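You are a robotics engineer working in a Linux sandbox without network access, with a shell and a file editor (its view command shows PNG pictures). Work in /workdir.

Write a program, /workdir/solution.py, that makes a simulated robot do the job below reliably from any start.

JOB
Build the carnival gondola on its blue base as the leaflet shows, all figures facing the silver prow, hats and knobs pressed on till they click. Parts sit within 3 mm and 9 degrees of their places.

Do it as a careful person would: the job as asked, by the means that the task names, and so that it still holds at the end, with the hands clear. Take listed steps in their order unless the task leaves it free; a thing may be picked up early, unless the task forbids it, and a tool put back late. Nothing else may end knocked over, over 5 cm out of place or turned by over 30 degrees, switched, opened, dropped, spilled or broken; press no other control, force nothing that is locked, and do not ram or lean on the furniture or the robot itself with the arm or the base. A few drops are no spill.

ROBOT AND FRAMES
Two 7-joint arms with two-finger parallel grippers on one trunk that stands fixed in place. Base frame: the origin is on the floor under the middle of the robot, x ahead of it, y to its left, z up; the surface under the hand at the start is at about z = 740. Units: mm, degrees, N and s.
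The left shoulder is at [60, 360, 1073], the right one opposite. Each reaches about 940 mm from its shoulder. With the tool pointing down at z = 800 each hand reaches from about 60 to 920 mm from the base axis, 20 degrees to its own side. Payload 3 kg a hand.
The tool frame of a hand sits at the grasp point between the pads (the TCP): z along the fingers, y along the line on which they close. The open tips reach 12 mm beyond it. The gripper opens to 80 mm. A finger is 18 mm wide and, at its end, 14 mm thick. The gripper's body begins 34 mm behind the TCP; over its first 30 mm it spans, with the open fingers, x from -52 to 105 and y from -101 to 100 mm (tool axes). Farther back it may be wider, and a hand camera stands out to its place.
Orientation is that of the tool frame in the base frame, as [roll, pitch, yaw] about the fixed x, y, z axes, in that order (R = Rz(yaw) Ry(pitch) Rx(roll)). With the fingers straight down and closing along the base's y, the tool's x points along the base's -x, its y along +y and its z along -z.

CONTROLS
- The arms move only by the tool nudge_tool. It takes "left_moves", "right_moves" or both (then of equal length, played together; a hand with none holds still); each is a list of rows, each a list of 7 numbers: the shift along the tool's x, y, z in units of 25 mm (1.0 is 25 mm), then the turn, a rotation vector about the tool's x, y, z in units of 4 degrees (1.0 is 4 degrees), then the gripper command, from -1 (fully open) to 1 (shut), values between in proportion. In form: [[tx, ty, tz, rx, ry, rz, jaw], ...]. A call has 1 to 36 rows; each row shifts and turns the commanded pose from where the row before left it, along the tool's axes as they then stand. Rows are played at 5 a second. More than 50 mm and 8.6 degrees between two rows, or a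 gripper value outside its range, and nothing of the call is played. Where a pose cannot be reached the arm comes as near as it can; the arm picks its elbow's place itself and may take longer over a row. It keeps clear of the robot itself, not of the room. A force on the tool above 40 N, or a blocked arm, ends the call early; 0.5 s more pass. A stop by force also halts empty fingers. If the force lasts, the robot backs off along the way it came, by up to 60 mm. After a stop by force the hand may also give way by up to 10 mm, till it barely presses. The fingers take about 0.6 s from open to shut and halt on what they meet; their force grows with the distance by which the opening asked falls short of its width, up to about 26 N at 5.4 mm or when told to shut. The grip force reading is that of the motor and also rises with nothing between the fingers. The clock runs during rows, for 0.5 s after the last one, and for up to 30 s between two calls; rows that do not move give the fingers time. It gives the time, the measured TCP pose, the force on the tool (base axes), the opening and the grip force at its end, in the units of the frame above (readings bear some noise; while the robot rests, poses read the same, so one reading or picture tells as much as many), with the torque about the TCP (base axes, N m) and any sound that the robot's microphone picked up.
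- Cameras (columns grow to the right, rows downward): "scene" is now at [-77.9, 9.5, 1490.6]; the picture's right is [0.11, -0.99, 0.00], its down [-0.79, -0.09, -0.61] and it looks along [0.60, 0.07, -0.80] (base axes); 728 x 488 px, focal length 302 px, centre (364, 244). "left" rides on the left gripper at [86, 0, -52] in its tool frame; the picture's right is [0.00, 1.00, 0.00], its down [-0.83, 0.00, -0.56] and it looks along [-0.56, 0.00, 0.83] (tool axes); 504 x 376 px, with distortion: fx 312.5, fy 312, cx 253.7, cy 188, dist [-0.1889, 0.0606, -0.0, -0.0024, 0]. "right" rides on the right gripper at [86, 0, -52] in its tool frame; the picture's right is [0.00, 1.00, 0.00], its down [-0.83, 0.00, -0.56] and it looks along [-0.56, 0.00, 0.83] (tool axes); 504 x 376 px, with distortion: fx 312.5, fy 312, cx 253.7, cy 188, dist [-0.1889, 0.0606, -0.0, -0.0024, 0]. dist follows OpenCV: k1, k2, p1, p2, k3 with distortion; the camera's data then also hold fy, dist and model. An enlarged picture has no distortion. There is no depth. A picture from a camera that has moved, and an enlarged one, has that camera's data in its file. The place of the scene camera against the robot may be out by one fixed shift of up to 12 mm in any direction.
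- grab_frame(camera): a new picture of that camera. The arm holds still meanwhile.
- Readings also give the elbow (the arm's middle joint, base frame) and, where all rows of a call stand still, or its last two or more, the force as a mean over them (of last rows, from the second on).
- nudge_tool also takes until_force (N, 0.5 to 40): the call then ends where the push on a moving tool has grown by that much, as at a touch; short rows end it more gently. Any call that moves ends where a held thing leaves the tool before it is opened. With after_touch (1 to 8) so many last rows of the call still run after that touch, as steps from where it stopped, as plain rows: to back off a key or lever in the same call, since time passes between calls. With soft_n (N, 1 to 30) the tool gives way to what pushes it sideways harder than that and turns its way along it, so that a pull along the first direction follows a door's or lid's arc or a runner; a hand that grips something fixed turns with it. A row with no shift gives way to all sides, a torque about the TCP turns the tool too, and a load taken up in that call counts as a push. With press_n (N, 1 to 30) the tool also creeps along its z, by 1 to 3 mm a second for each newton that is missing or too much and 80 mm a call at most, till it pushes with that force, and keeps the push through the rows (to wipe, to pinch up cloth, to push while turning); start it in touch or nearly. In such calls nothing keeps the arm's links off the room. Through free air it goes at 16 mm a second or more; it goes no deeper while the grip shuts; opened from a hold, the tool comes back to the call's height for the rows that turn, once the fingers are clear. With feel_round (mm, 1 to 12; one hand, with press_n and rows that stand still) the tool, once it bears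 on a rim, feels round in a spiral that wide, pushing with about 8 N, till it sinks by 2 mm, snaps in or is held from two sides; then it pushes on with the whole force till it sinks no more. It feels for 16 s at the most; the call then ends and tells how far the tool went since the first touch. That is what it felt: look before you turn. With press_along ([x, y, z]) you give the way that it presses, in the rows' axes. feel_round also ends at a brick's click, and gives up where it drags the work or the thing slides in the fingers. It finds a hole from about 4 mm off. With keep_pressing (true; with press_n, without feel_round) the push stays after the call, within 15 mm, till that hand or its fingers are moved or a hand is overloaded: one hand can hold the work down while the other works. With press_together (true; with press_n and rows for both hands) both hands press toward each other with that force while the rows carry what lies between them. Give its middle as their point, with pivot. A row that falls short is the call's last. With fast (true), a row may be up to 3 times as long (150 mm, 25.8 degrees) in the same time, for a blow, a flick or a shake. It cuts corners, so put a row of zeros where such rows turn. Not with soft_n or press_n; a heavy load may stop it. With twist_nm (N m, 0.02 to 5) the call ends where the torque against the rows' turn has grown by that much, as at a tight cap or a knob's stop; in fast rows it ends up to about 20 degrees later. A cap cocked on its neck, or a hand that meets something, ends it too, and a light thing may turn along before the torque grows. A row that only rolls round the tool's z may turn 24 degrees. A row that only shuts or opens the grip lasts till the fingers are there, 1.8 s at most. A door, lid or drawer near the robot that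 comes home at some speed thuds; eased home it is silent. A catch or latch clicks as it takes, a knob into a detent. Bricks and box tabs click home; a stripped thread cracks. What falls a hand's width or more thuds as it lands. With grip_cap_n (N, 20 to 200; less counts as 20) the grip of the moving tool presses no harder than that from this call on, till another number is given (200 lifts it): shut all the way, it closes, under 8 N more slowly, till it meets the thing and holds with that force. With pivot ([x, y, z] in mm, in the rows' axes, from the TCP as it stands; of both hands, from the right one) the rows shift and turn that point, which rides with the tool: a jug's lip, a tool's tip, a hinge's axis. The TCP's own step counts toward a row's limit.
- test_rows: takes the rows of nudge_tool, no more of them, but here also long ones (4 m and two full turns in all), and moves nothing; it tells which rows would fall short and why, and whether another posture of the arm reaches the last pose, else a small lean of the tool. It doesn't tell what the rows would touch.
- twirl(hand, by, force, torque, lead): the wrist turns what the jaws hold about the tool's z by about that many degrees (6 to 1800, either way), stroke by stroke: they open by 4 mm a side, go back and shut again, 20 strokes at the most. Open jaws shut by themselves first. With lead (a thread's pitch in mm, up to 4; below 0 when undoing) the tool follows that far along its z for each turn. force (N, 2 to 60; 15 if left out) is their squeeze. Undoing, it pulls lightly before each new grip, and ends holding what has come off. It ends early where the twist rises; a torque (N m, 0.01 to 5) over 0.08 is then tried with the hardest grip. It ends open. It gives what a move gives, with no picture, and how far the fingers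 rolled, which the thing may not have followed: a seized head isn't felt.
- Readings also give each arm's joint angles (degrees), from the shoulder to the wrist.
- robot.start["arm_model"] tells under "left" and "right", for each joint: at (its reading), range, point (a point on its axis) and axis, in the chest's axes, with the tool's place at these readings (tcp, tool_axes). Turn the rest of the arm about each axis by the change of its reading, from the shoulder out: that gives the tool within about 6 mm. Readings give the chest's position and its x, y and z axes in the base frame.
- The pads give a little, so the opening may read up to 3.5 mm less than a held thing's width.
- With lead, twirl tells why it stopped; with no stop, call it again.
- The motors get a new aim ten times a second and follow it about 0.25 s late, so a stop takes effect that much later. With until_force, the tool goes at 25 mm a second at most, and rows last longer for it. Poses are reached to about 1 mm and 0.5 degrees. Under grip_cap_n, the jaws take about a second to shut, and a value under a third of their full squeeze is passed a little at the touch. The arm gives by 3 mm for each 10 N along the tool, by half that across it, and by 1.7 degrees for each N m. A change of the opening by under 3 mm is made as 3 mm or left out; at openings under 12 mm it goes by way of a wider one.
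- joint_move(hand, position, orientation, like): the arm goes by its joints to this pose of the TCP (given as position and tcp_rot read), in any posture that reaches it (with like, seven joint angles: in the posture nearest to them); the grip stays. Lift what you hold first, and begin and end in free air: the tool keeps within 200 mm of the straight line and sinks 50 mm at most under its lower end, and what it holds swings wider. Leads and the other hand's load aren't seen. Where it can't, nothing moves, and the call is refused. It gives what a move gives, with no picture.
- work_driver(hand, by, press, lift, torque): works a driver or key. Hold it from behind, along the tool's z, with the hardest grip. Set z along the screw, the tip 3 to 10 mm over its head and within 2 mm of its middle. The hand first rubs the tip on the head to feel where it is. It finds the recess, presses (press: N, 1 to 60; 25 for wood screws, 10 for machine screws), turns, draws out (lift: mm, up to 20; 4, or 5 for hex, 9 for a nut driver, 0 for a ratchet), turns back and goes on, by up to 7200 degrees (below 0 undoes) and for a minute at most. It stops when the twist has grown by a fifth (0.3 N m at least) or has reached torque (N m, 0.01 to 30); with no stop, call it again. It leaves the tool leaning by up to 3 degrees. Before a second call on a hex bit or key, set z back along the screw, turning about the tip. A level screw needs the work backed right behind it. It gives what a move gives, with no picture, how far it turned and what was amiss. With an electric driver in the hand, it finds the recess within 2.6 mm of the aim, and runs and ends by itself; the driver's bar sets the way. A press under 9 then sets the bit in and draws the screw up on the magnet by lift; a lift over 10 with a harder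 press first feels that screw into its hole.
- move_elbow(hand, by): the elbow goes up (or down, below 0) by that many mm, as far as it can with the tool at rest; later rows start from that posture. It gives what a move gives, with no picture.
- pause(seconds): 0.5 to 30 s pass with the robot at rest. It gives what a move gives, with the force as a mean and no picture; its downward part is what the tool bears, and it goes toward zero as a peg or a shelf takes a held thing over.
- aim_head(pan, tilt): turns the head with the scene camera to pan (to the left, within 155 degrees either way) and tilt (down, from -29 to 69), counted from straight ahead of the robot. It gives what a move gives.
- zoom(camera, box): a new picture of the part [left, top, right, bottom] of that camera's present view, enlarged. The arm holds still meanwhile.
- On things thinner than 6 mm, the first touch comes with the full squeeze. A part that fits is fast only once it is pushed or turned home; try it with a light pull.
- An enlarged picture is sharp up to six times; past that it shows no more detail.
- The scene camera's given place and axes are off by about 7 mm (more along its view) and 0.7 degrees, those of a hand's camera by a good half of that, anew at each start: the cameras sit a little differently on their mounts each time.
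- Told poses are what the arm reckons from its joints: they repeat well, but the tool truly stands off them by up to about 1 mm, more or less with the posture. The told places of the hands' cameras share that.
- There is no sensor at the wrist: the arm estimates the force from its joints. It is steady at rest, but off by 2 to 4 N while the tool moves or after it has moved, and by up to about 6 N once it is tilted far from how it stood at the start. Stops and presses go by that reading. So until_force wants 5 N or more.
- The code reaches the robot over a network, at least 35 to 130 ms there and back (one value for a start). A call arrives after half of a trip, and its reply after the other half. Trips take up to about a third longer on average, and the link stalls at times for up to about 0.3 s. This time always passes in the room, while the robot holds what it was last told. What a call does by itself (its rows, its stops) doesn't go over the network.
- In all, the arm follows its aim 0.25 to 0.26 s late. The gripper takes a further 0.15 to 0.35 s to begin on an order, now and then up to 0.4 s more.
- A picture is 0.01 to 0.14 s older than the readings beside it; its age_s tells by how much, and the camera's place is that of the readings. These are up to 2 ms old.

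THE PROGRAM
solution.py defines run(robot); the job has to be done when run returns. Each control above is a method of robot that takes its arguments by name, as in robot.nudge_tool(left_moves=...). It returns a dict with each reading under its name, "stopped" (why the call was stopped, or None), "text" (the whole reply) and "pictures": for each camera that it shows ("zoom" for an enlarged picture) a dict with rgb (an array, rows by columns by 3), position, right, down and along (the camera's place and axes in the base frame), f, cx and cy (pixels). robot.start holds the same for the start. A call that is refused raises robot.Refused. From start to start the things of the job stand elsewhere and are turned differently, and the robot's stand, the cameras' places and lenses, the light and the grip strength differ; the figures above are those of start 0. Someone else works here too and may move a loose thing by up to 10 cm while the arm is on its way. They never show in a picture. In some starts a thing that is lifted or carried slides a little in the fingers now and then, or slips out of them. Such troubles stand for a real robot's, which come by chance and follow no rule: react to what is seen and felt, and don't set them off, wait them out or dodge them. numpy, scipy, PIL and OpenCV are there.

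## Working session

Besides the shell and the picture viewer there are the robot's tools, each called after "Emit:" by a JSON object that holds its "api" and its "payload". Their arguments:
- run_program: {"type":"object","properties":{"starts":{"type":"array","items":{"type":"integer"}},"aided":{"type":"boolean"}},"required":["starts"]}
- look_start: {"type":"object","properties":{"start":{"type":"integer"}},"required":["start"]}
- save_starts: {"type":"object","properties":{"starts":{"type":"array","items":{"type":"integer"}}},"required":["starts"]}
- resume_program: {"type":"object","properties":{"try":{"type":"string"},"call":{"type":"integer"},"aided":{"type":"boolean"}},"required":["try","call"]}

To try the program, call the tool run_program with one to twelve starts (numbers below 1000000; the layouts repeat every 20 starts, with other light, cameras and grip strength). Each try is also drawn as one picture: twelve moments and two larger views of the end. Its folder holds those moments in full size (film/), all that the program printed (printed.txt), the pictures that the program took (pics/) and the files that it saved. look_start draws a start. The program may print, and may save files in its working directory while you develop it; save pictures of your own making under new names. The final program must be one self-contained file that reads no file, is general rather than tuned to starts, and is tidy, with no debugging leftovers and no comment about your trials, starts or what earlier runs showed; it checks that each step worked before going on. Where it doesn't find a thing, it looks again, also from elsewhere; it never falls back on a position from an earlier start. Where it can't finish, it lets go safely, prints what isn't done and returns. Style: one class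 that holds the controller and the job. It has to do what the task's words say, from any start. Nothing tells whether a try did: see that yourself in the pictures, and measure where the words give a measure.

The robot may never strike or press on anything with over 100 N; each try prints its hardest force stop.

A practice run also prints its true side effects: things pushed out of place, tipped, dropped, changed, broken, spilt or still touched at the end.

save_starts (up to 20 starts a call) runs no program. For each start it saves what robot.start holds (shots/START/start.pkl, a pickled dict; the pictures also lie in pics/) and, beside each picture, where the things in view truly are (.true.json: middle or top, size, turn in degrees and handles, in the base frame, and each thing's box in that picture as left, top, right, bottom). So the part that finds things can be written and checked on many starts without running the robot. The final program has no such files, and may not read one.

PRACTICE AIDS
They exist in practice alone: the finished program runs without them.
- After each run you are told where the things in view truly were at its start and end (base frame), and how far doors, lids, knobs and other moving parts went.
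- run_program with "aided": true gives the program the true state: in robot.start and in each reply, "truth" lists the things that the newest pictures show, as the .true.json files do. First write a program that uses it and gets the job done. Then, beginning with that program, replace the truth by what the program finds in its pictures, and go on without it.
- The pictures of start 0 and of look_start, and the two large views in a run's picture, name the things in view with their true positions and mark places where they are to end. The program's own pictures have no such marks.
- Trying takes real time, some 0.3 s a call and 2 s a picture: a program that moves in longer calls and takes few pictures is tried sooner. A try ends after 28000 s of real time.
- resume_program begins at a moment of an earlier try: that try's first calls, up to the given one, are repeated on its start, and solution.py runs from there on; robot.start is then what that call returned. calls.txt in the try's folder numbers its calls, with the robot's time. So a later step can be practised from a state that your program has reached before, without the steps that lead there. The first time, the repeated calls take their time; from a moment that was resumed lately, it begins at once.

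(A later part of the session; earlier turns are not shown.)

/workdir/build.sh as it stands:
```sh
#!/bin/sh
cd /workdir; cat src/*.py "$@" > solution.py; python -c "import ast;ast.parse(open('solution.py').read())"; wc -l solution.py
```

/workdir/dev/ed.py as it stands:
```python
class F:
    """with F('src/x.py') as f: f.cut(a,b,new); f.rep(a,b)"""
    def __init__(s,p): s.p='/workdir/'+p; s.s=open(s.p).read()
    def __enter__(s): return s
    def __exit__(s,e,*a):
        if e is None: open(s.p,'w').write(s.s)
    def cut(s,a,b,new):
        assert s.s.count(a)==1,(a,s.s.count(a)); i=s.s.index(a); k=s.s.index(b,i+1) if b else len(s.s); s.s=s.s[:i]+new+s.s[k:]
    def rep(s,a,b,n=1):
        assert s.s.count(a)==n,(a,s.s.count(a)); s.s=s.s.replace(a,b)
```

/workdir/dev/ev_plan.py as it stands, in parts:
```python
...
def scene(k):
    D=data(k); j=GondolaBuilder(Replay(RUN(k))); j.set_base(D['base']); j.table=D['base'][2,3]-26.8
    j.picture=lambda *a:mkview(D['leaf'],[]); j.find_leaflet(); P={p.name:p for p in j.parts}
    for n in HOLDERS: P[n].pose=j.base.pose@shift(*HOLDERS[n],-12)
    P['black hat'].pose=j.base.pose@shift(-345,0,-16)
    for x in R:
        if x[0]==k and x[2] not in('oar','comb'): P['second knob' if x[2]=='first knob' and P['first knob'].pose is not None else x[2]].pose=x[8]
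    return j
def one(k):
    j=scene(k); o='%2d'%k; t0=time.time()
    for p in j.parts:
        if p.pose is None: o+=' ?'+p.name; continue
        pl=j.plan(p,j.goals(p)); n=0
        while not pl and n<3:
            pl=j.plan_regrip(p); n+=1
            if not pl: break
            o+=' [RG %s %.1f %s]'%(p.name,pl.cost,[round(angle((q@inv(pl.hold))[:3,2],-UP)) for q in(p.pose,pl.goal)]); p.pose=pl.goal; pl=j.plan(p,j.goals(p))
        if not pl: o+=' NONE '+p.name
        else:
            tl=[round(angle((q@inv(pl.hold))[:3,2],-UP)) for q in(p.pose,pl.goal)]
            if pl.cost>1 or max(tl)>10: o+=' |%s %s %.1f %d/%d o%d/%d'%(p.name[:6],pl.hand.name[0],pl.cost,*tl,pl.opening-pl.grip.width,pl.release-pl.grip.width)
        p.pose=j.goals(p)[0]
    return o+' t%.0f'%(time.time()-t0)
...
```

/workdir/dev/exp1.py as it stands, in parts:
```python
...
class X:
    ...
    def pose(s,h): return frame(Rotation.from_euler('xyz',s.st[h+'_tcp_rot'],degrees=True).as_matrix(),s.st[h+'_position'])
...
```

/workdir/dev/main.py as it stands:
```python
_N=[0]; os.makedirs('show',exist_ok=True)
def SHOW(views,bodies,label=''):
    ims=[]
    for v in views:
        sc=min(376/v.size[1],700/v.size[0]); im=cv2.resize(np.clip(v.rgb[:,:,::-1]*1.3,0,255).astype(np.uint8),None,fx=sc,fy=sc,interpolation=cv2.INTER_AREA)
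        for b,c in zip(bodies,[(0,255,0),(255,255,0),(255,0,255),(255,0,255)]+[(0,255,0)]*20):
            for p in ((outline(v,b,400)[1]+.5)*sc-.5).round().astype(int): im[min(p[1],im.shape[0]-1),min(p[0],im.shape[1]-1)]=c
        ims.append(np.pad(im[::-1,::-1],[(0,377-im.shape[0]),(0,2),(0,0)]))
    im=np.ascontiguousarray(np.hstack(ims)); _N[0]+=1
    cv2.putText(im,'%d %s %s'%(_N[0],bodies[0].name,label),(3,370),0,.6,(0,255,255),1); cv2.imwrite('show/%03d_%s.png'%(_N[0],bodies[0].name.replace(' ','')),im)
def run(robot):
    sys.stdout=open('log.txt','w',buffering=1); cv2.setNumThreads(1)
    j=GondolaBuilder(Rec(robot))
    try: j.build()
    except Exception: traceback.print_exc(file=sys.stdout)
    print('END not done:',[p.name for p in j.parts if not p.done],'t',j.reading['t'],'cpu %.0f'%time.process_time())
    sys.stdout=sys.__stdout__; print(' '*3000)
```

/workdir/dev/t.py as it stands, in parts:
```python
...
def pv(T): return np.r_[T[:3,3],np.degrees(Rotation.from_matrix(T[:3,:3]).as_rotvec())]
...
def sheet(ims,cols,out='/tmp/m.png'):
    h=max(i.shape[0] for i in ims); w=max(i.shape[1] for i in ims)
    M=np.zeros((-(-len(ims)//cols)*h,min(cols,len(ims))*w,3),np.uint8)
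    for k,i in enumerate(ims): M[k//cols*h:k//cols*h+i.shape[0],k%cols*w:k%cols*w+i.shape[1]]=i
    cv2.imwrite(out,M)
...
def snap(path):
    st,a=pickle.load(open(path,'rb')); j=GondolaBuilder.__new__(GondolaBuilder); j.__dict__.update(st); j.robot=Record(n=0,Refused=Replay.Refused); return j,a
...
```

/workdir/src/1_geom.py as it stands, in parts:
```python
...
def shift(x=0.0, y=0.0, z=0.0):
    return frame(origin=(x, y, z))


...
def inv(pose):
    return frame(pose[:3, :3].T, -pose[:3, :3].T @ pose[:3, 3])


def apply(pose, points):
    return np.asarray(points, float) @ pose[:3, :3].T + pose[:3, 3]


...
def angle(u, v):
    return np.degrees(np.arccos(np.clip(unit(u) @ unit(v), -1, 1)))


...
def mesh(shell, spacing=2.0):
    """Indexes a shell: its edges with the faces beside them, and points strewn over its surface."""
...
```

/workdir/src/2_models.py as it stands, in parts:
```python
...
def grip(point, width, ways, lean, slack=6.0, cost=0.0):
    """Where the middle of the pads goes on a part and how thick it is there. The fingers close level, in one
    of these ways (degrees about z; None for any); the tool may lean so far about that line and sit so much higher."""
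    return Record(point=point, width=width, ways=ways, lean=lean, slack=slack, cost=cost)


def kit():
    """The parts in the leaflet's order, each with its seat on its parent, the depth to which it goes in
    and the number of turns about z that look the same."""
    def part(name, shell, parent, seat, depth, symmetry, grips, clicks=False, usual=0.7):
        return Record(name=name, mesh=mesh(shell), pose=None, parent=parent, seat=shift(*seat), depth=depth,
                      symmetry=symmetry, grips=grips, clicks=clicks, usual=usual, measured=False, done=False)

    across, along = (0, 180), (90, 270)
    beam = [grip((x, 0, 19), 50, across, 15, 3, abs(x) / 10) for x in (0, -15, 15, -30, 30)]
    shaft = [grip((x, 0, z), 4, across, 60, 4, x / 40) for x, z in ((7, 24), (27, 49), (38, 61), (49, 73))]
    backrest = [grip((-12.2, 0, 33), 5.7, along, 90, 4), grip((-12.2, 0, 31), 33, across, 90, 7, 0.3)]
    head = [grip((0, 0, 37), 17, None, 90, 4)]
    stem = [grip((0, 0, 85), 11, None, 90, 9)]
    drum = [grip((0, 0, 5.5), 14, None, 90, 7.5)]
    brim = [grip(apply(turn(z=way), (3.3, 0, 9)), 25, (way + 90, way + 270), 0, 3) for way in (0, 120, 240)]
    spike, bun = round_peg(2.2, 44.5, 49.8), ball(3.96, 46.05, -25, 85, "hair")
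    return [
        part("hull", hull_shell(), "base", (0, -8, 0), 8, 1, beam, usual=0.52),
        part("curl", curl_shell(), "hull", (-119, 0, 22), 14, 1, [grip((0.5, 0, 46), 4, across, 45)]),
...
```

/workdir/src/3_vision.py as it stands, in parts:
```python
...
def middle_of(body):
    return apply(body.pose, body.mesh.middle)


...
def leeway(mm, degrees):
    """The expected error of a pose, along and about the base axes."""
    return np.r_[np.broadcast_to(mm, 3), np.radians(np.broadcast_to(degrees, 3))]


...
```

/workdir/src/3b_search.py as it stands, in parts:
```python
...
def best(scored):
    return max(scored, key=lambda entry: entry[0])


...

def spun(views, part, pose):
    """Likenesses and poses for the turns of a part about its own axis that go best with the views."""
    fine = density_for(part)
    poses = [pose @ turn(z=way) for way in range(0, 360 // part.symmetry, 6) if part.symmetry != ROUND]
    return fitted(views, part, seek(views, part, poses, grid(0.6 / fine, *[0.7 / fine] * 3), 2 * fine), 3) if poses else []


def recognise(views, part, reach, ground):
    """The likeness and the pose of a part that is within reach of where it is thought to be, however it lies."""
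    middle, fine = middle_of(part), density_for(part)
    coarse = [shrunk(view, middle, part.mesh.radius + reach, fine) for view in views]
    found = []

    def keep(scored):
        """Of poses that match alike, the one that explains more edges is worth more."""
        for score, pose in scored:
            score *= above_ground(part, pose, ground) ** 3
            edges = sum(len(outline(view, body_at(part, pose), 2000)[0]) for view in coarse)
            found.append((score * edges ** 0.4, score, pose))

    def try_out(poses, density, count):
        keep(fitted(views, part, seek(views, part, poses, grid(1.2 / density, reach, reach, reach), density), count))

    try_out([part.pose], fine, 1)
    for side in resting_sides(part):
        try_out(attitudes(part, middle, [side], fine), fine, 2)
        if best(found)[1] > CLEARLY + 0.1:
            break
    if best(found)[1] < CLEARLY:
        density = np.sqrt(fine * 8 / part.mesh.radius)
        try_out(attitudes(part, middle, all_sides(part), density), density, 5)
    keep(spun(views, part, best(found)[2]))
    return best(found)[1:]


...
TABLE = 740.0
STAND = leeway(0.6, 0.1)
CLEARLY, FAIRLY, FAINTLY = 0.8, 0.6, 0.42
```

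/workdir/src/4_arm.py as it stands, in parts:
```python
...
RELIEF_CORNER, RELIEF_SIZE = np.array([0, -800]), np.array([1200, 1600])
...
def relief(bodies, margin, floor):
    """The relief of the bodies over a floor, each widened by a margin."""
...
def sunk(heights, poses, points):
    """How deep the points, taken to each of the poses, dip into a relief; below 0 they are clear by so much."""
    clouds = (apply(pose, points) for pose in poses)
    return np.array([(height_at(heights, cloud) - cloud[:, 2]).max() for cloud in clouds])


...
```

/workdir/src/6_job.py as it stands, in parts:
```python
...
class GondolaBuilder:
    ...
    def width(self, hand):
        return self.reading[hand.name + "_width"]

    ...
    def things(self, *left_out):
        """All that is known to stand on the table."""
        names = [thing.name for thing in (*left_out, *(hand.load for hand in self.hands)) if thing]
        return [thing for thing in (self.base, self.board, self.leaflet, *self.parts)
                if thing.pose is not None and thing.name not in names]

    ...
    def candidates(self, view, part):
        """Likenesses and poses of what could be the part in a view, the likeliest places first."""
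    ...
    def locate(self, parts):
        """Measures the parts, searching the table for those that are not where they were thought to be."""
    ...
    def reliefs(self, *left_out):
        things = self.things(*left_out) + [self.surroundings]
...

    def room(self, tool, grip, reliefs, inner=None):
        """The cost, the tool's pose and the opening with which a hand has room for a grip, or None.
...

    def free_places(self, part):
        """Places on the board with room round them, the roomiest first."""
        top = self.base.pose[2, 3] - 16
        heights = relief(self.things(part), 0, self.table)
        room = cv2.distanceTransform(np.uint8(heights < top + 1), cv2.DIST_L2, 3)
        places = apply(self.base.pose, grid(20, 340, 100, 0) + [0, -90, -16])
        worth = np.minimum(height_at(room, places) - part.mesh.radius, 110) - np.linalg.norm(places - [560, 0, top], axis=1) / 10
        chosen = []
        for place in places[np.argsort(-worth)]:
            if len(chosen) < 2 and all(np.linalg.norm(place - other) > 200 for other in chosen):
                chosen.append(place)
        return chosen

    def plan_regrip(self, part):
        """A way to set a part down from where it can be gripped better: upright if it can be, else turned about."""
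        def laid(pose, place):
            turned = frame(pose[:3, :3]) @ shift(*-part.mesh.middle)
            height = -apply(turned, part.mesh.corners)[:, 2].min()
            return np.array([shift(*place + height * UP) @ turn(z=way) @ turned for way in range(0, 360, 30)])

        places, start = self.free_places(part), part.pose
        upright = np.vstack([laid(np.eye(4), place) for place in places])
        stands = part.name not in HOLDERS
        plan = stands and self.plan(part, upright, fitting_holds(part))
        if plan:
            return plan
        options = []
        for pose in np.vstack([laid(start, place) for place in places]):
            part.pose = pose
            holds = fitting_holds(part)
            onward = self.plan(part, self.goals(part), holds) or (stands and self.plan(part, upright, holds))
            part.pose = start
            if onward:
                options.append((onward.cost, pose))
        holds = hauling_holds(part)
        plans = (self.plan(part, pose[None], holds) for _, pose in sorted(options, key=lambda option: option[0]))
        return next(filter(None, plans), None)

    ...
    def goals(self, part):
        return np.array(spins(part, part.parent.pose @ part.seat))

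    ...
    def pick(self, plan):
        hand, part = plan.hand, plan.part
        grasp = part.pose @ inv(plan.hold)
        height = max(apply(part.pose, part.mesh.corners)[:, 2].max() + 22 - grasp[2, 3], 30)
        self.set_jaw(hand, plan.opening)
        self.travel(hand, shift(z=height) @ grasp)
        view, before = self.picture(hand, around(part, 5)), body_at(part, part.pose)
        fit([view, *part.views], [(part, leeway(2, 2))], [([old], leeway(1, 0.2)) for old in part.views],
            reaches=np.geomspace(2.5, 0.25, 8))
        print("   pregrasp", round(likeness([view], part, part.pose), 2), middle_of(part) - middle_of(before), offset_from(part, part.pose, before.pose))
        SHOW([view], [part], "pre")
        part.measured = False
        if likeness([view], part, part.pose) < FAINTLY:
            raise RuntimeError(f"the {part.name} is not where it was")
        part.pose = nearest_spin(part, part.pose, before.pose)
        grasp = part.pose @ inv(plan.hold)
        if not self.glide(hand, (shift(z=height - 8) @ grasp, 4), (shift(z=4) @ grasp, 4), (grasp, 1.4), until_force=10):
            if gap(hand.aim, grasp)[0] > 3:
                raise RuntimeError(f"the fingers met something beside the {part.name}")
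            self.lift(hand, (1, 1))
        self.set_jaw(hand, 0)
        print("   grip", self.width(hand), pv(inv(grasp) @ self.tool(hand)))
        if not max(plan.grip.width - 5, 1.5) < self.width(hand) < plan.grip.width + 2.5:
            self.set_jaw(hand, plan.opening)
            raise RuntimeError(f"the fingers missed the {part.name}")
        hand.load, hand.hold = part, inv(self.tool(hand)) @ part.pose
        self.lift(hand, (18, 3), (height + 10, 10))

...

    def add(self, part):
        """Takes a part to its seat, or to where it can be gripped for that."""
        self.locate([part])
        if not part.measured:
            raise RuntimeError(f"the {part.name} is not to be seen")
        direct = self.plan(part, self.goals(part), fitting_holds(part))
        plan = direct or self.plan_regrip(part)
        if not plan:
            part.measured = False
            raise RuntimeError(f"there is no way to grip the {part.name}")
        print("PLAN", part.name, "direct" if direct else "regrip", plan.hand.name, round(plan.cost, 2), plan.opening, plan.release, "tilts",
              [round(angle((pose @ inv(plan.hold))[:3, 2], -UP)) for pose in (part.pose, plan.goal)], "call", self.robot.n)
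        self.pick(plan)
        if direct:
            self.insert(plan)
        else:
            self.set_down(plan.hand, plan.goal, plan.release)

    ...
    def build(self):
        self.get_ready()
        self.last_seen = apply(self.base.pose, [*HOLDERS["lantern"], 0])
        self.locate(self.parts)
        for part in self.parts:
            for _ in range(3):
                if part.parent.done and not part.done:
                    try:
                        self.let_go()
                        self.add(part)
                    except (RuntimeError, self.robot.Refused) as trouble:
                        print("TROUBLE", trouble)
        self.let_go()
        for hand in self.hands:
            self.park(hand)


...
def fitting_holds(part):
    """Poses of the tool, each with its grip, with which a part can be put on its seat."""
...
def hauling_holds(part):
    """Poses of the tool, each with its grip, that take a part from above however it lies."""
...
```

```bash
cd /workdir && export OMP_NUM_THREADS=1 OPENBLAS_NUM_THREADS=1 && sed -i 's/j.plan(p,j.goals(p))/j.plan(p,j.goals(p),fitting_holds(p))/g; s/pl.cost>1 or max(tl)>10/pl.cost>1.5 or max(tl)>25/' dev/ev_plan.py && time python dev/ev_plan.py
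```

```text
 0 |seat l 2.6 23/7 o26/20 |straw  l 1.6 35/0 o26/20 |oar r 2.6 23/23 o20/8 [RG first knob 1.7 [0, 0]] |first  r 3.2 45/45 o20/20 |second l 4.6 38/52 o8/20 t6
 1 |seat l 2.1 20/0 o26/20 |oar r 2.6 23/23 o20/8 NONE first knob [RG second knob 1.3 [0, 0]] |second l 3.2 45/45 o20/20 t10
 2 |oar r 2.6 23/23 o20/8 |first  r 3.5 38/52 o20/20 |second l 5.7 45/45 o4/20 t4
 3 NONE seat |oar r 2.6 23/23 o20/8 NONE first knob |second l 5.8 38/53 o4/20 t10
 4 |oar r 2.6 23/23 o20/8 [RG first knob 0.3 [0, 0]] |first  r 3.2 45/45 o20/20 [RG second knob 1.0 [0, 0]] |second l 3.2 46/45 o20/20 t8
 5 [RG gondolier 3.9 [26, 68]] |oar r 2.6 23/23 o20/8 [RG first knob 5.4 [0, 0]] |first  r 3.2 45/45 o20/20 |second r 3.6 30/60 o20/20 t7
 6 |oar r 2.6 23/23 o20/8 |first  r 3.3 37/52 o20/20 |second l 4.1 45/45 o26/20 t4
 7 |oar r 2.2 15/15 o20/8 [RG first knob 0.4 [0, 0]] |first  r 3.2 45/45 o20/20 [RG second knob 1.5 [0, 0]] |second l 3.2 45/45 o20/20 t8
 8 |oar r 2.6 22/22 o20/8 |first  r 6.9 22/68 o4/20 [RG second knob 2.6 [0, 0]] |second r 4.9 55/60 o20/20 t6
 9 [RG lady 3.8 [26, 68]] |oar r 2.6 23/23 o20/8 [RG first knob 1.7 [0, 0]] |first  r 3.2 45/45 o20/20 t6
10 |oar r 2.6 22/22 o20/8 [RG first knob 3.5 [0, 0]] |first  l 3.2 45/45 o20/20 [RG second knob 0.6 [0, 0]] |second r 3.2 45/45 o20/20 t7
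11 |oar r 2.6 23/23 o20/8 |first  l 3.8 30/60 o20/20 |second r 3.3 37/52 o20/20 t3
12 [RG gentleman 2.0 [0, 0]] [RG gentleman 3.8 [25, 68]] |oar r 2.2 15/15 o20/8 NONE first knob |second r 5.9 23/68 o8/26 t17
13 |oar r 2.6 22/22 o20/8 |first  l 3.4 45/45 o20/20 |second r 3.5 30/60 o20/20 t3
14 |oar r 2.6 23/23 o20/8 |first  r 4.6 30/60 o13/26 |second r 3.5 30/60 o20/20 t3
15 |seat l 3.7 33/15 o26/26 |oar r 2.6 23/23 o20/8 |first  l 4.1 30/60 o13/20 |second r 3.4 45/45 o20/20 t3
16 |oar r 2.6 23/23 o20/8 |first  r 4.5 29/60 o26/20 |second r 4.3 29/60 o26/20 t4
17 |oar r 2.6 23/23 o20/8 [RG first knob 1.0 [0, 0]] |first  r 3.2 45/45 o20/20 [RG second knob 1.6 [0, 0]] |second l 3.2 45/45 o20/20 t7
18 |oar r 2.6 23/23 o20/8 [RG first knob 1.5 [0, 0]] |first  r 3.2 45/45 o20/20 |second r 3.2 45/45 o20/20 t6
19 |lanter r 5.1 45/45 o4/20 |oar r 2.6 23/23 o20/8 |first  r 3.6 30/60 o20/20 |second l 4.1 30/60 o20/20 t4
real	1m8.544s
user	2m8.704s
sys	0m3.539s
```

```bash
cd /workdir && export OMP_NUM_THREADS=1 OPENBLAS_NUM_THREADS=1 && cat > /tmp/a.py <<'E'
src=open('dev/ev_plan.py').read(); exec(src[:src.index('def one')])
ims=[]
for k,n in ((1,13),(3,13),(12,13),(3,3),(5,13),(10,13)):
    j=scene(k)
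    for p in j.parts[:n]:
        if p.pose is not None: p.pose=j.goals(p)[0]
    p=j.parts[n]; print(k,p.name,apply(inv(j.base.pose),middle_of(p)),(inv(j.base.pose)@p.pose)[:3,2],(inv(j.base.pose)@p.pose)[:3,0],apply(inv(j.base.pose),middle_of(j.parts[14])))
    H=relief(j.things(),0,j.table); c=(middle_of(p)[:2]-RELIEF_CORNER).astype(int)
    im=cv2.applyColorMap(np.clip((H[c[0]-70:c[0]+70,c[1]-70:c[1]+70]-738)*6,0,255).astype(np.uint8),cv2.COLORMAP_TURBO)[::-1,::-1]
    ims.append(cv2.resize(im,None,fx=2,fy=2,interpolation=0))
sheet(ims,6)
E
python /tmp/a.py
```

```text
1 first knob [250.82  12.63  -8.4 ] [-1.   -0.1   0.01] [ 0.08 -0.79  0.6 ] [284.77  22.27  -8.85]
3 first knob [331.54 -21.69 -16.96] [ 0.8   0.6  -0.05] [ 0.27 -0.43 -0.86] [268.65 -37.18  -9.38]
12 first knob [313.43   4.41  -8.86] [-0.14 -0.99  0.  ] [ 0.8  -0.12  0.59] [ 336.89 -105.56   -8.98]
3 seat [-325.77  119.81  -11.39] [0.72 0.7  0.01] [ 0.   -0.01  1.  ] [268.65 -37.18  -9.38]
5 first knob [ 219.96 -105.4    -8.79] [-0.97  0.25 -0.  ] [-0.21 -0.8   0.56] [298.68 -33.77  -9.54]
10 first knob [295.9   83.48  -8.27] [-0.79  0.61  0.  ] [-0.49 -0.64  0.6 ] [318.87 -13.61  -8.28]
```

View /tmp/m.png

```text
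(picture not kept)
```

```bash
cd /workdir && export OMP_NUM_THREADS=1 OPENBLAS_NUM_THREADS=1 && cat > /tmp/a.py <<'E'
src=open('dev/ev_plan.py').read(); exec(src[:src.index('def one')])
for k,n in ((12,13),(5,13)):
    j=scene(k)
    for p in j.parts[:n]:
        if p.pose is not None: p.pose=j.goals(p)[0]
    p=j.parts[n]; outer, inner = j.reliefs(), j.reliefs(p)
    for tool,g in hauling_holds(p)[::2]:
        r=j.room(tool,g,outer,inner)
        print(round(angle(tool[:3,1],p.pose[:3,2])),tool[:3,3]-middle_of(p),g.width,'%.1f %.1f'%(g.slack,g.cost),r and round(r.cost,1))
E
python /tmp/a.py
```

```text
82 [-3.17 -0.34  6.07] 14 6.5 1.6 None
82 [ 2.83 -0.58  6.07] 15 6.4 2.1 None
82 [ 8.83 -0.58  6.07] 15 6.4 3.1 None
72 [-3.07 -1.54  6.07] 15 6.7 1.6 None
72 [ 2.89 -0.76  6.07] 16 6.4 1.1 None
72 [8.8  0.28 6.07] 16 6.4 2.1 None
62 [-2.7  -2.77  6.07] 16 6.2 1.7 None
62 [ 2.94 -0.72  6.07] 16 6.2 0.5 None
62 [8.64 1.15 6.07] 16 6.4 1.3 None
52 [-2.29 -3.56  6.07] 17 6.2 1.9 None
52 [ 2.91 -0.56  6.07] 17 6.2 0.9 None
52 [8.11 2.44 6.07] 17 6.2 2.1 None
42 [-2.   -4.    6.07] 18 4.5 3.6 None
42 [ 2.6  -0.14  6.07] 18 4.5 3.8 None
42 [7.46 3.39 6.07] 17 6.5 1.6 0.8
32 [-1.82 -4.35  6.07] 19 4.5 2.0 None
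32 [2.03 0.25 6.07] 19 4.5 2.1 None
32 [6.64 4.22 6.07] 17 6.5 2.0 2.5
22 [-1.63 -4.78  6.07] 19 4.5 0.8 None
22 [1.37 0.42 6.07] 19 4.5 0.8 None
22 [4.89 5.32 6.07] 16 6.0 1.6 None
12 [-1.36 -5.28  6.07] 19 4.5 0.9 None
12 [0.7  0.36 6.07] 19 4.5 0.6 1.0
12 [2.49 6.09 6.07] 18 4.3 1.7 1.0
2 [-0.96 -5.84  6.07] 18 4.5 1.3 None
2 [0.08 0.07 6.07] 18 4.5 0.1 1.0
2 [1.07 5.98 6.07] 18 4.5 1.4 1.0
8 [ 0.15 -6.42  6.07] 18 4.5 1.7 None
8 [ 0.39 -0.42  6.07] 19 4.5 0.5 1.0
8 [0.39 5.58 6.07] 19 4.5 1.1 1.0
18 [ 2.39 -6.59  6.07] 17 3.6 1.7 None
18 [ 0.99 -0.74  6.07] 19 4.5 0.6 None
18 [-0.05  5.17  6.07] 19 4.5 0.8 1.0
28 [ 4.66 -6.14  6.07] 16 6.7 1.7 None
28 [ 1.66 -0.84  6.07] 19 4.5 1.5 None
28 [-0.39  4.79  6.07] 19 4.5 1.5 2.5
38 [ 5.85 -5.6   6.07] 17 6.4 1.5 None
38 [ 2.33 -0.71  6.07] 18 4.5 3.2 None
38 [-0.67  4.49  6.07] 18 4.5 3.1 None
48 [ 6.77 -4.95  6.07] 17 5.9 1.7 None
48 [ 2.91 -0.35  6.07] 17 5.9 0.6 None
48 [-0.94  4.25  6.07] 17 5.9 1.5 None
58 [ 7.71 -3.93  6.07] 16 6.0 1.6 None
58 [ 3.   -0.22  6.07] 17 5.9 0.6 None
58 [-1.6   3.64  6.07] 17 5.9 1.7 None
68 [ 8.22 -3.08  6.07] 16 6.4 1.6 None
68 [ 3.03 -0.08  6.07] 16 6.4 0.6 None
68 [-2.3   2.7   6.07] 15 5.6 1.6 None
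78 [ 8.54 -2.27  6.07] 15 6.4 2.4 None
78 [ 2.9  -0.22  6.07] 15 6.4 1.4 None
78 [-2.84  1.56  6.07] 15 5.6 1.5 None
88 [ 8.75 -1.41  6.07] 14 6.5 1.1 None
88 [ 2.83 -0.39  6.07] 14 6.5 0.4 None
88 [-3.08  0.6   6.07] 14 5.0 1.1 None
15 [-6.72 -1.1   6.07] 17 5.4 1.6 0.0
15 [-0.72 -0.67  6.07] 19 4.5 0.6 0.0
15 [ 5.28 -0.67  6.07] 19 4.5 0.9 0.0
25 [-6.76 -3.05  6.07] 17 5.3 1.7 0.0
25 [-0.98 -1.3   6.07] 19 4.5 0.9 0.0
25 [ 4.93 -0.26  6.07] 19 4.5 0.9 0.3
35 [-6.37 -4.8   6.07] 17 6.3 1.7 0.0
35 [-1.   -1.99  6.07] 18 4.5 2.5 0.3
35 [4.63 0.07 6.07] 18 4.5 2.5 2.8
45 [-5.88 -5.83  6.07] 17 6.3 1.6 0.3
45 [-0.8  -2.64  6.07] 17 4.3 1.1 1.0
45 [4.4  0.36 6.07] 17 4.5 1.5 None
55 [-5.18 -6.78  6.07] 17 5.0 1.7 1.0
55 [-0.59 -2.93  6.07] 17 5.8 0.6 2.5
55 [4.01 0.93 6.07] 17 5.8 1.7 None
65 [-4.22 -7.66  6.07] 16 6.2 1.6 1.0
65 [-0.44 -3.    6.07] 16 6.2 0.6 None
65 [3.41 1.6  6.07] 16 6.2 1.8 None
75 [-3.47 -8.11  6.07] 15 5.4 2.5 2.5
75 [-0.47 -2.91  6.07] 15 5.4 1.4 None
75 [2.31 2.41 6.07] 15 5.8 1.9 None
85 [-2.6  -8.47  6.07] 14 5.8 1.1 2.5
85 [-0.63 -2.8   6.07] 15 5.8 0.7 None
85 [1.27 2.89 6.07] 14 5.2 1.4 None
95 [-1.9  -8.65  6.07] 14 5.4 1.0 2.5
95 [-0.81 -2.75  6.07] 14 5.2 0.7 None
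95 [0.37 3.13 6.07] 14 5.2 1.4 None
105 [-1.   -8.77  6.07] 15 5.2 2.7 2.5
105 [-1.   -2.77  6.07] 15 5.8 1.7 2.5
105 [-0.78  3.23  6.07] 15 5.6 2.1 2.5
115 [-0.12 -8.76  6.07] 16 6.2 1.9 None
115 [-1.09 -2.83  6.07] 16 6.2 0.9 None
115 [-2.13  3.08  6.07] 16 6.2 2.2 None
125 [ 1.01 -8.52  6.07] 17 5.8 1.5 None
125 [-0.93 -2.84  6.07] 17 6.3 1.5 None
125 [-2.98  2.79  6.07] 17 6.3 2.5 None
135 [ 2.21 -8.    6.07] 17 6.3 1.5 None
135 [-0.64 -2.72  6.07] 17 5.0 0.5 None
135 [-3.64  2.48  6.07] 17 5.0 1.3 2.5
145 [ 3.13 -7.37  6.07] 17 6.6 1.5 None
145 [-0.12 -2.27  6.07] 18 4.5 2.7 None
145 [-3.98  2.33  6.07] 18 4.5 2.6 0.3
155 [ 4.36 -6.05  6.07] 17 5.1 1.7 None
155 [ 0.2  -1.67  6.07] 19 4.5 1.1 0.8
155 [-4.39  2.19  6.07] 19 4.5 1.0 0.0
165 [ 5.29 -4.36  6.07] 17 2.7 1.9 None
165 [ 0.31 -0.99  6.07] 19 4.5 0.8 0.0
165 [-4.89  2.01  6.07] 19 4.5 1.0 0.0
175 [ 5.86 -2.23  6.07] 18 4.5 1.7 0.3
175 [ 0.17 -0.33  6.07] 18 4.5 0.5 0.0
175 [-5.47  1.73  6.07] 18 4.5 1.3 0.0
175 [ 5.65 -1.21  6.07] 18 4.5 1.2 0.0
175 [-0.26 -0.17  6.07] 18 4.5 0.3 0.0
175 [-6.14  1.03  6.07] 18 4.5 1.5 0.0
```

```bash
cd /workdir && export OMP_NUM_THREADS=1 OPENBLAS_NUM_THREADS=1 && rm -rf /tmp/snap/*/*plan_regrip* && python - <<'E'
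exec(open('dev/ed.py').read())
with F('src/2_models.py') as f:
    f.rep('''grip((-12.2, 0, 31), 33, across, 90, 7, 0.3)]''','''grip((-12.2, 0, 31), 33, across, 90, 4, 0.3),
                grip((-7, 0, 31), 33, across, 90, 7, 1.0)]''')
with F('src/6_job.py') as f:
    f.rep('height = -apply(turned, part.mesh.corners)[:, 2].min()','height = 0.7 - apply(turned, part.mesh.corners)[:, 2].min()')
    f.cut('    def add(self, part)','        print("PLAN"','''    def choose(self, part):
        """The next thing to do with a part. It may change roles with one that is just like it."""
        twins = [other for other in self.parts
                 if np.array_equal(other.mesh.corners, part.mesh.corners) and other.measured and not other.done]
        for planner in (self.plan_direct, self.plan_regrip):
            for twin in twins:
                part.pose, part.views, twin.pose, twin.views = twin.pose, twin.views, part.pose, part.views
                plan = planner(part)
                if plan:
                    return plan, planner == self.plan_direct
        part.measured = False
        raise RuntimeError(f"there is no way to grip the {part.name}")

    def add(self, part):
        """Takes a part to its seat, or to where it can be gripped for that."""
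        self.locate([part])
        if not part.measured:
            raise RuntimeError(f"the {part.name} is not to be seen")
        plan, direct = self.choose(part)
''')
    f.rep('''    def free_places''','''    def plan_direct(self, part):
        return self.plan(part, self.goals(part), fitting_holds(part))

    def free_places''')
    f.rep('''            holds = fitting_holds(part)
            onward = self.plan(part, self.goals(part), holds) or (stands and self.plan(part, upright, holds))''','''            onward = self.plan_direct(part) or (stands and self.plan(part, upright, fitting_holds(part)))''')
    f.rep('''            for _ in range(3):
                if part.parent.done''','''            for _ in range(6):
                if part.parent.done''')
    f.rep('max(plan.grip.width - 5, 1.5) < self.width(hand) < plan.grip.width + 2.5','0.55 * plan.grip.width < self.width(hand) < plan.grip.width + 2.5')
E
python dev/ev_plan.py 3 5 10 12; ./build.sh dev/rec.py dev/main.py
cat > /tmp/a.py <<'E'
exec(open('dev/t.py').read())
K={p.name:p for p in kit()}
for f in sorted(glob.glob('/tmp/snap/*/*recognise_*hat.pkl')):
    j,(views,part,reach,ground)=snap(f); part.mesh=K[part.name].mesh; t=time.time(); s,p=recognise(views,part,reach,ground); print(f[10:],'%.2f'%s,pv(p),'%.1f'%(time.time()-t))
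for n,pi in ((47,5),(47,14),(125,14),(137,14),(149,5),(161,5)):
    j,(v,parts)=snap('/tmp/snap/014_start7/%04d_spot_.pkl'%n); v.eye=j.head
    print(n,[(round(s,2),apply(p,j.parts[pi].mesh.middle)) for s,p in j.candidates(v,j.parts[pi])])
E
python /tmp/a.py
```

```text
 3 [RG seat 1.2 [0, 0]] [RG seat 4.3 [30, 60]] |oar r 2.6 23/23 o20/8 NONE first knob |second l 5.8 38/53 o4/20 t12
 5 [RG gondolier 3.9 [26, 68]] |oar r 2.6 23/23 o20/8 [RG first knob 0.5 [0, 0]] |first  r 3.1 45/45 o20/20 |second r 3.6 30/60 o20/20 t6
10 |oar r 2.6 22/22 o20/8 [RG first knob 0.7 [0, 0]] |first  l 3.1 45/45 o20/20 [RG second knob 0.6 [0, 0]] |second r 3.1 45/45 o20/20 t7
12 [RG gentleman 0.9 [0, 0]] [RG gentleman 3.3 [55, 38]] |oar r 2.2 15/15 o20/8 [RG first knob 1.2 [0, 0]] |first  r 3.1 45/45 o20/20 |second r 5.9 23/68 o8/26 t12
1807 solution.py
014_start2/0130_recognise_blackhat.pkl 1.12 [533.65 332.91 754.16  -0.01   0.18  30.03] 0.5
014_start2/0133_recognise_strawhat.pkl 1.03 [600.34 245.05 751.85  -0.24   0.07  14.15] 0.2
014_start2/0446_recognise_blackhat.pkl 1.07 [533.64 333.97 753.81  -0.29   0.07  29.99] 0.5
014_start2/0453_recognise_blackhat.pkl 1.10 [533.09 332.18 752.74  -0.05   0.14 149.99] 0.5
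014_start7/0119_recognise_blackhat.pkl 1.11 [531.99 333.2  753.96  -0.26   0.05 149.99] 0.5
014_start7/0119_recognise_strawhat.pkl 1.01 [407.34 258.75 752.17   0.3    0.15  13.46] 0.2
014_start7/0549_recognise_blackhat.pkl 1.07 [533.12 333.93 753.48  -0.08   0.09  29.97] 0.5
014_start7/0555_recognise_blackhat.pkl 1.09 [533.14 332.17 752.59  -0.06  -0.01  30.  ] 0.5
47 [(np.float64(0.4), array([509.67, 283.63, 775.09])), (np.float64(0.31), array([408.47, 337.5 , 774.66])), (np.float64(0.28), array([522.38, 231.79, 776.07])), (np.float64(0.23), array([ 570.49, -383.84,  775.22])), (np.float64(0.23), array([ 469.68, -362.29,  792.04]))]
47 [(np.float64(0.74), array([ 426.33, -265.91,  757.94])), (np.float64(0.54), array([ 684.47, -239.9 ,  748.17])), (np.float64(0.51), array([ 555.  , -279.76,  757.4 ])), (np.float64(0.77), array([ 426.33, -265.95,  757.88])), (np.float64(0.47), array([ 676.72, -237.53,  748.32]))]
125 [(np.float64(0.76), array([ 547.21, -277.94,  759.31])), (np.float64(0.81), array([ 547.29, -277.94,  759.3 ])), (np.float64(0.81), array([ 547.28, -277.98,  759.15])), (np.float64(0.23), array([ 586.03, -329.57,  774.12])), (np.float64(0.77), array([ 547.2 , -277.91,  759.25]))]
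137 [(np.float64(0.69), array([ 546.48, -276.96,  756.84])), (np.float64(0.69), array([ 546.52, -276.93,  756.94])), (np.float64(0.67), array([ 546.38, -277.11,  756.43])), (np.float64(0.31), array([ 591.61, -299.87,  771.89])), (np.float64(0.69), array([ 546.47, -277.01,  756.76])), (np.float64(0.0), array([421.12, -21.96, 780.46])), (np.float64(0.02), array([397.05, -57.41, 763.7 ])), (np.float64(0.0), array([ 402.42, -158.83,  795.81])), (np.float64(0.0), array([395.72, -50.23, 774.18])), (np.float64(0.03), array([422.07, -27.81, 775.46]))]
149 [(np.float64(0.6), array([533.91, 295.41, 774.76])), (np.float64(0.18), array([253.87,  15.31, 748.96])), (np.float64(0.32), array([236.86, 127.9 , 751.75])), (np.float64(0.18), array([422.34, -18.92, 766.22])), (np.float64(0.16), array([421.17,  17.46, 761.17])), (np.float64(0.2), array([417.53, -45.72, 799.46])), (np.float64(0.13), array([390.26, -46.09, 767.87])), (np.float64(0.09), array([395.95,  -2.17, 774.61])), (np.float64(0.12), array([396.89, -49.31, 779.04])), (np.float64(0.14), array([393.98, -43.65, 772.26]))]
161 [(np.float64(0.58), array([533.54, 293.61, 775.7 ])), (np.float64(0.09), array([257.7 , 374.97, 748.96])), (np.float64(0.24), array([415.72,  75.51, 759.47])), (np.float64(0.17), array([242.69, 246.02, 748.53])), (np.float64(0.37), array([626.84,  89.56, 748.94])), (np.float64(0.16), array([407.93, 109.96, 774.91]))]
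```

```bash
cd /workdir && python - <<'E'
exec(open('dev/ed.py').read())
with F('src/3b_search.py') as f:
    f.rep('''def spun(views''','''def landed(part, pose, ground):
    """The pose set right on a relief, if it is so near to it that the part must rest there."""
    depth = sunk(ground, [pose], np.r_[part.mesh.corners, part.mesh.skin])[0]
    return shift(z=depth * (abs(depth) < 4)) @ pose


def spun(views''')
    f.rep('''    return best(found)[1:]''','''    _, score, pose = best(found)
    return score, landed(part, pose, ground)''')
    f.rep('STAND = leeway(0.6, 0.1)','STAND = leeway(0.9, 0.1)')
with F('src/6_job.py') as f:
    f.rep('[(part, leeway(2, 2))], [([old], leeway(1, 0.2))','[(part, leeway([2, 2, 0.4], 2))], [([old], STAND)')
E
./build.sh dev/rec.py dev/main.py; rm -rf /tmp/snap; cat > dev/sum.sh <<'E'
#!/bin/sh
# dev/sum.sh RUNNO : one-line-per-event summary of the logs
cd /workdir/runs
for d in $1_start*; do echo "== $d"; python - $d/log.txt <<'P'
import sys,re
L=open(sys.argv[1]).read().split('\n'); o=[]; ins=0; cur=''
for l in L:
    s=l.strip()
    if s.startswith('PLAN'):
        ins=0; cur=s.split(' direct')[0].split(' regrip')[0][5:]
        if 'direct' not in s: o.append('['+s[5:]+']')
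    elif s.startswith('in '): ins+=1
    elif s.startswith('DONE'):
        w=s.split()
        if ins>1 or float(w[-4])>2.3 or float(w[-3])>3: o.append('%s x%d'%(s,ins))
    elif s.startswith('size_up'):
        m=[float(x) for x in re.search(r'moved \[(.*?)\]',s).group(1).split()]
        if float(s.split()[1])<.62 or max(map(abs,m[:3]))>2.5 or max(map(abs,m[3:5]))>3.2: o.append('su %s %s %s'%(cur,s.split()[1],[round(x,1) for x in m]))
    elif s.startswith(('TROUBLE','NOT DONE','END','REFUSED','no observer','Traceback')) or 'Error' in s: o.append(s[:170])
    elif s.startswith('#') and 'snap' not in s and 'as much as was asked' not in s: o.append(s[:170])
print(' | '.join(o))
P
done
E
chmod +x dev/sum.sh
```

```text
1814 solution.py
```

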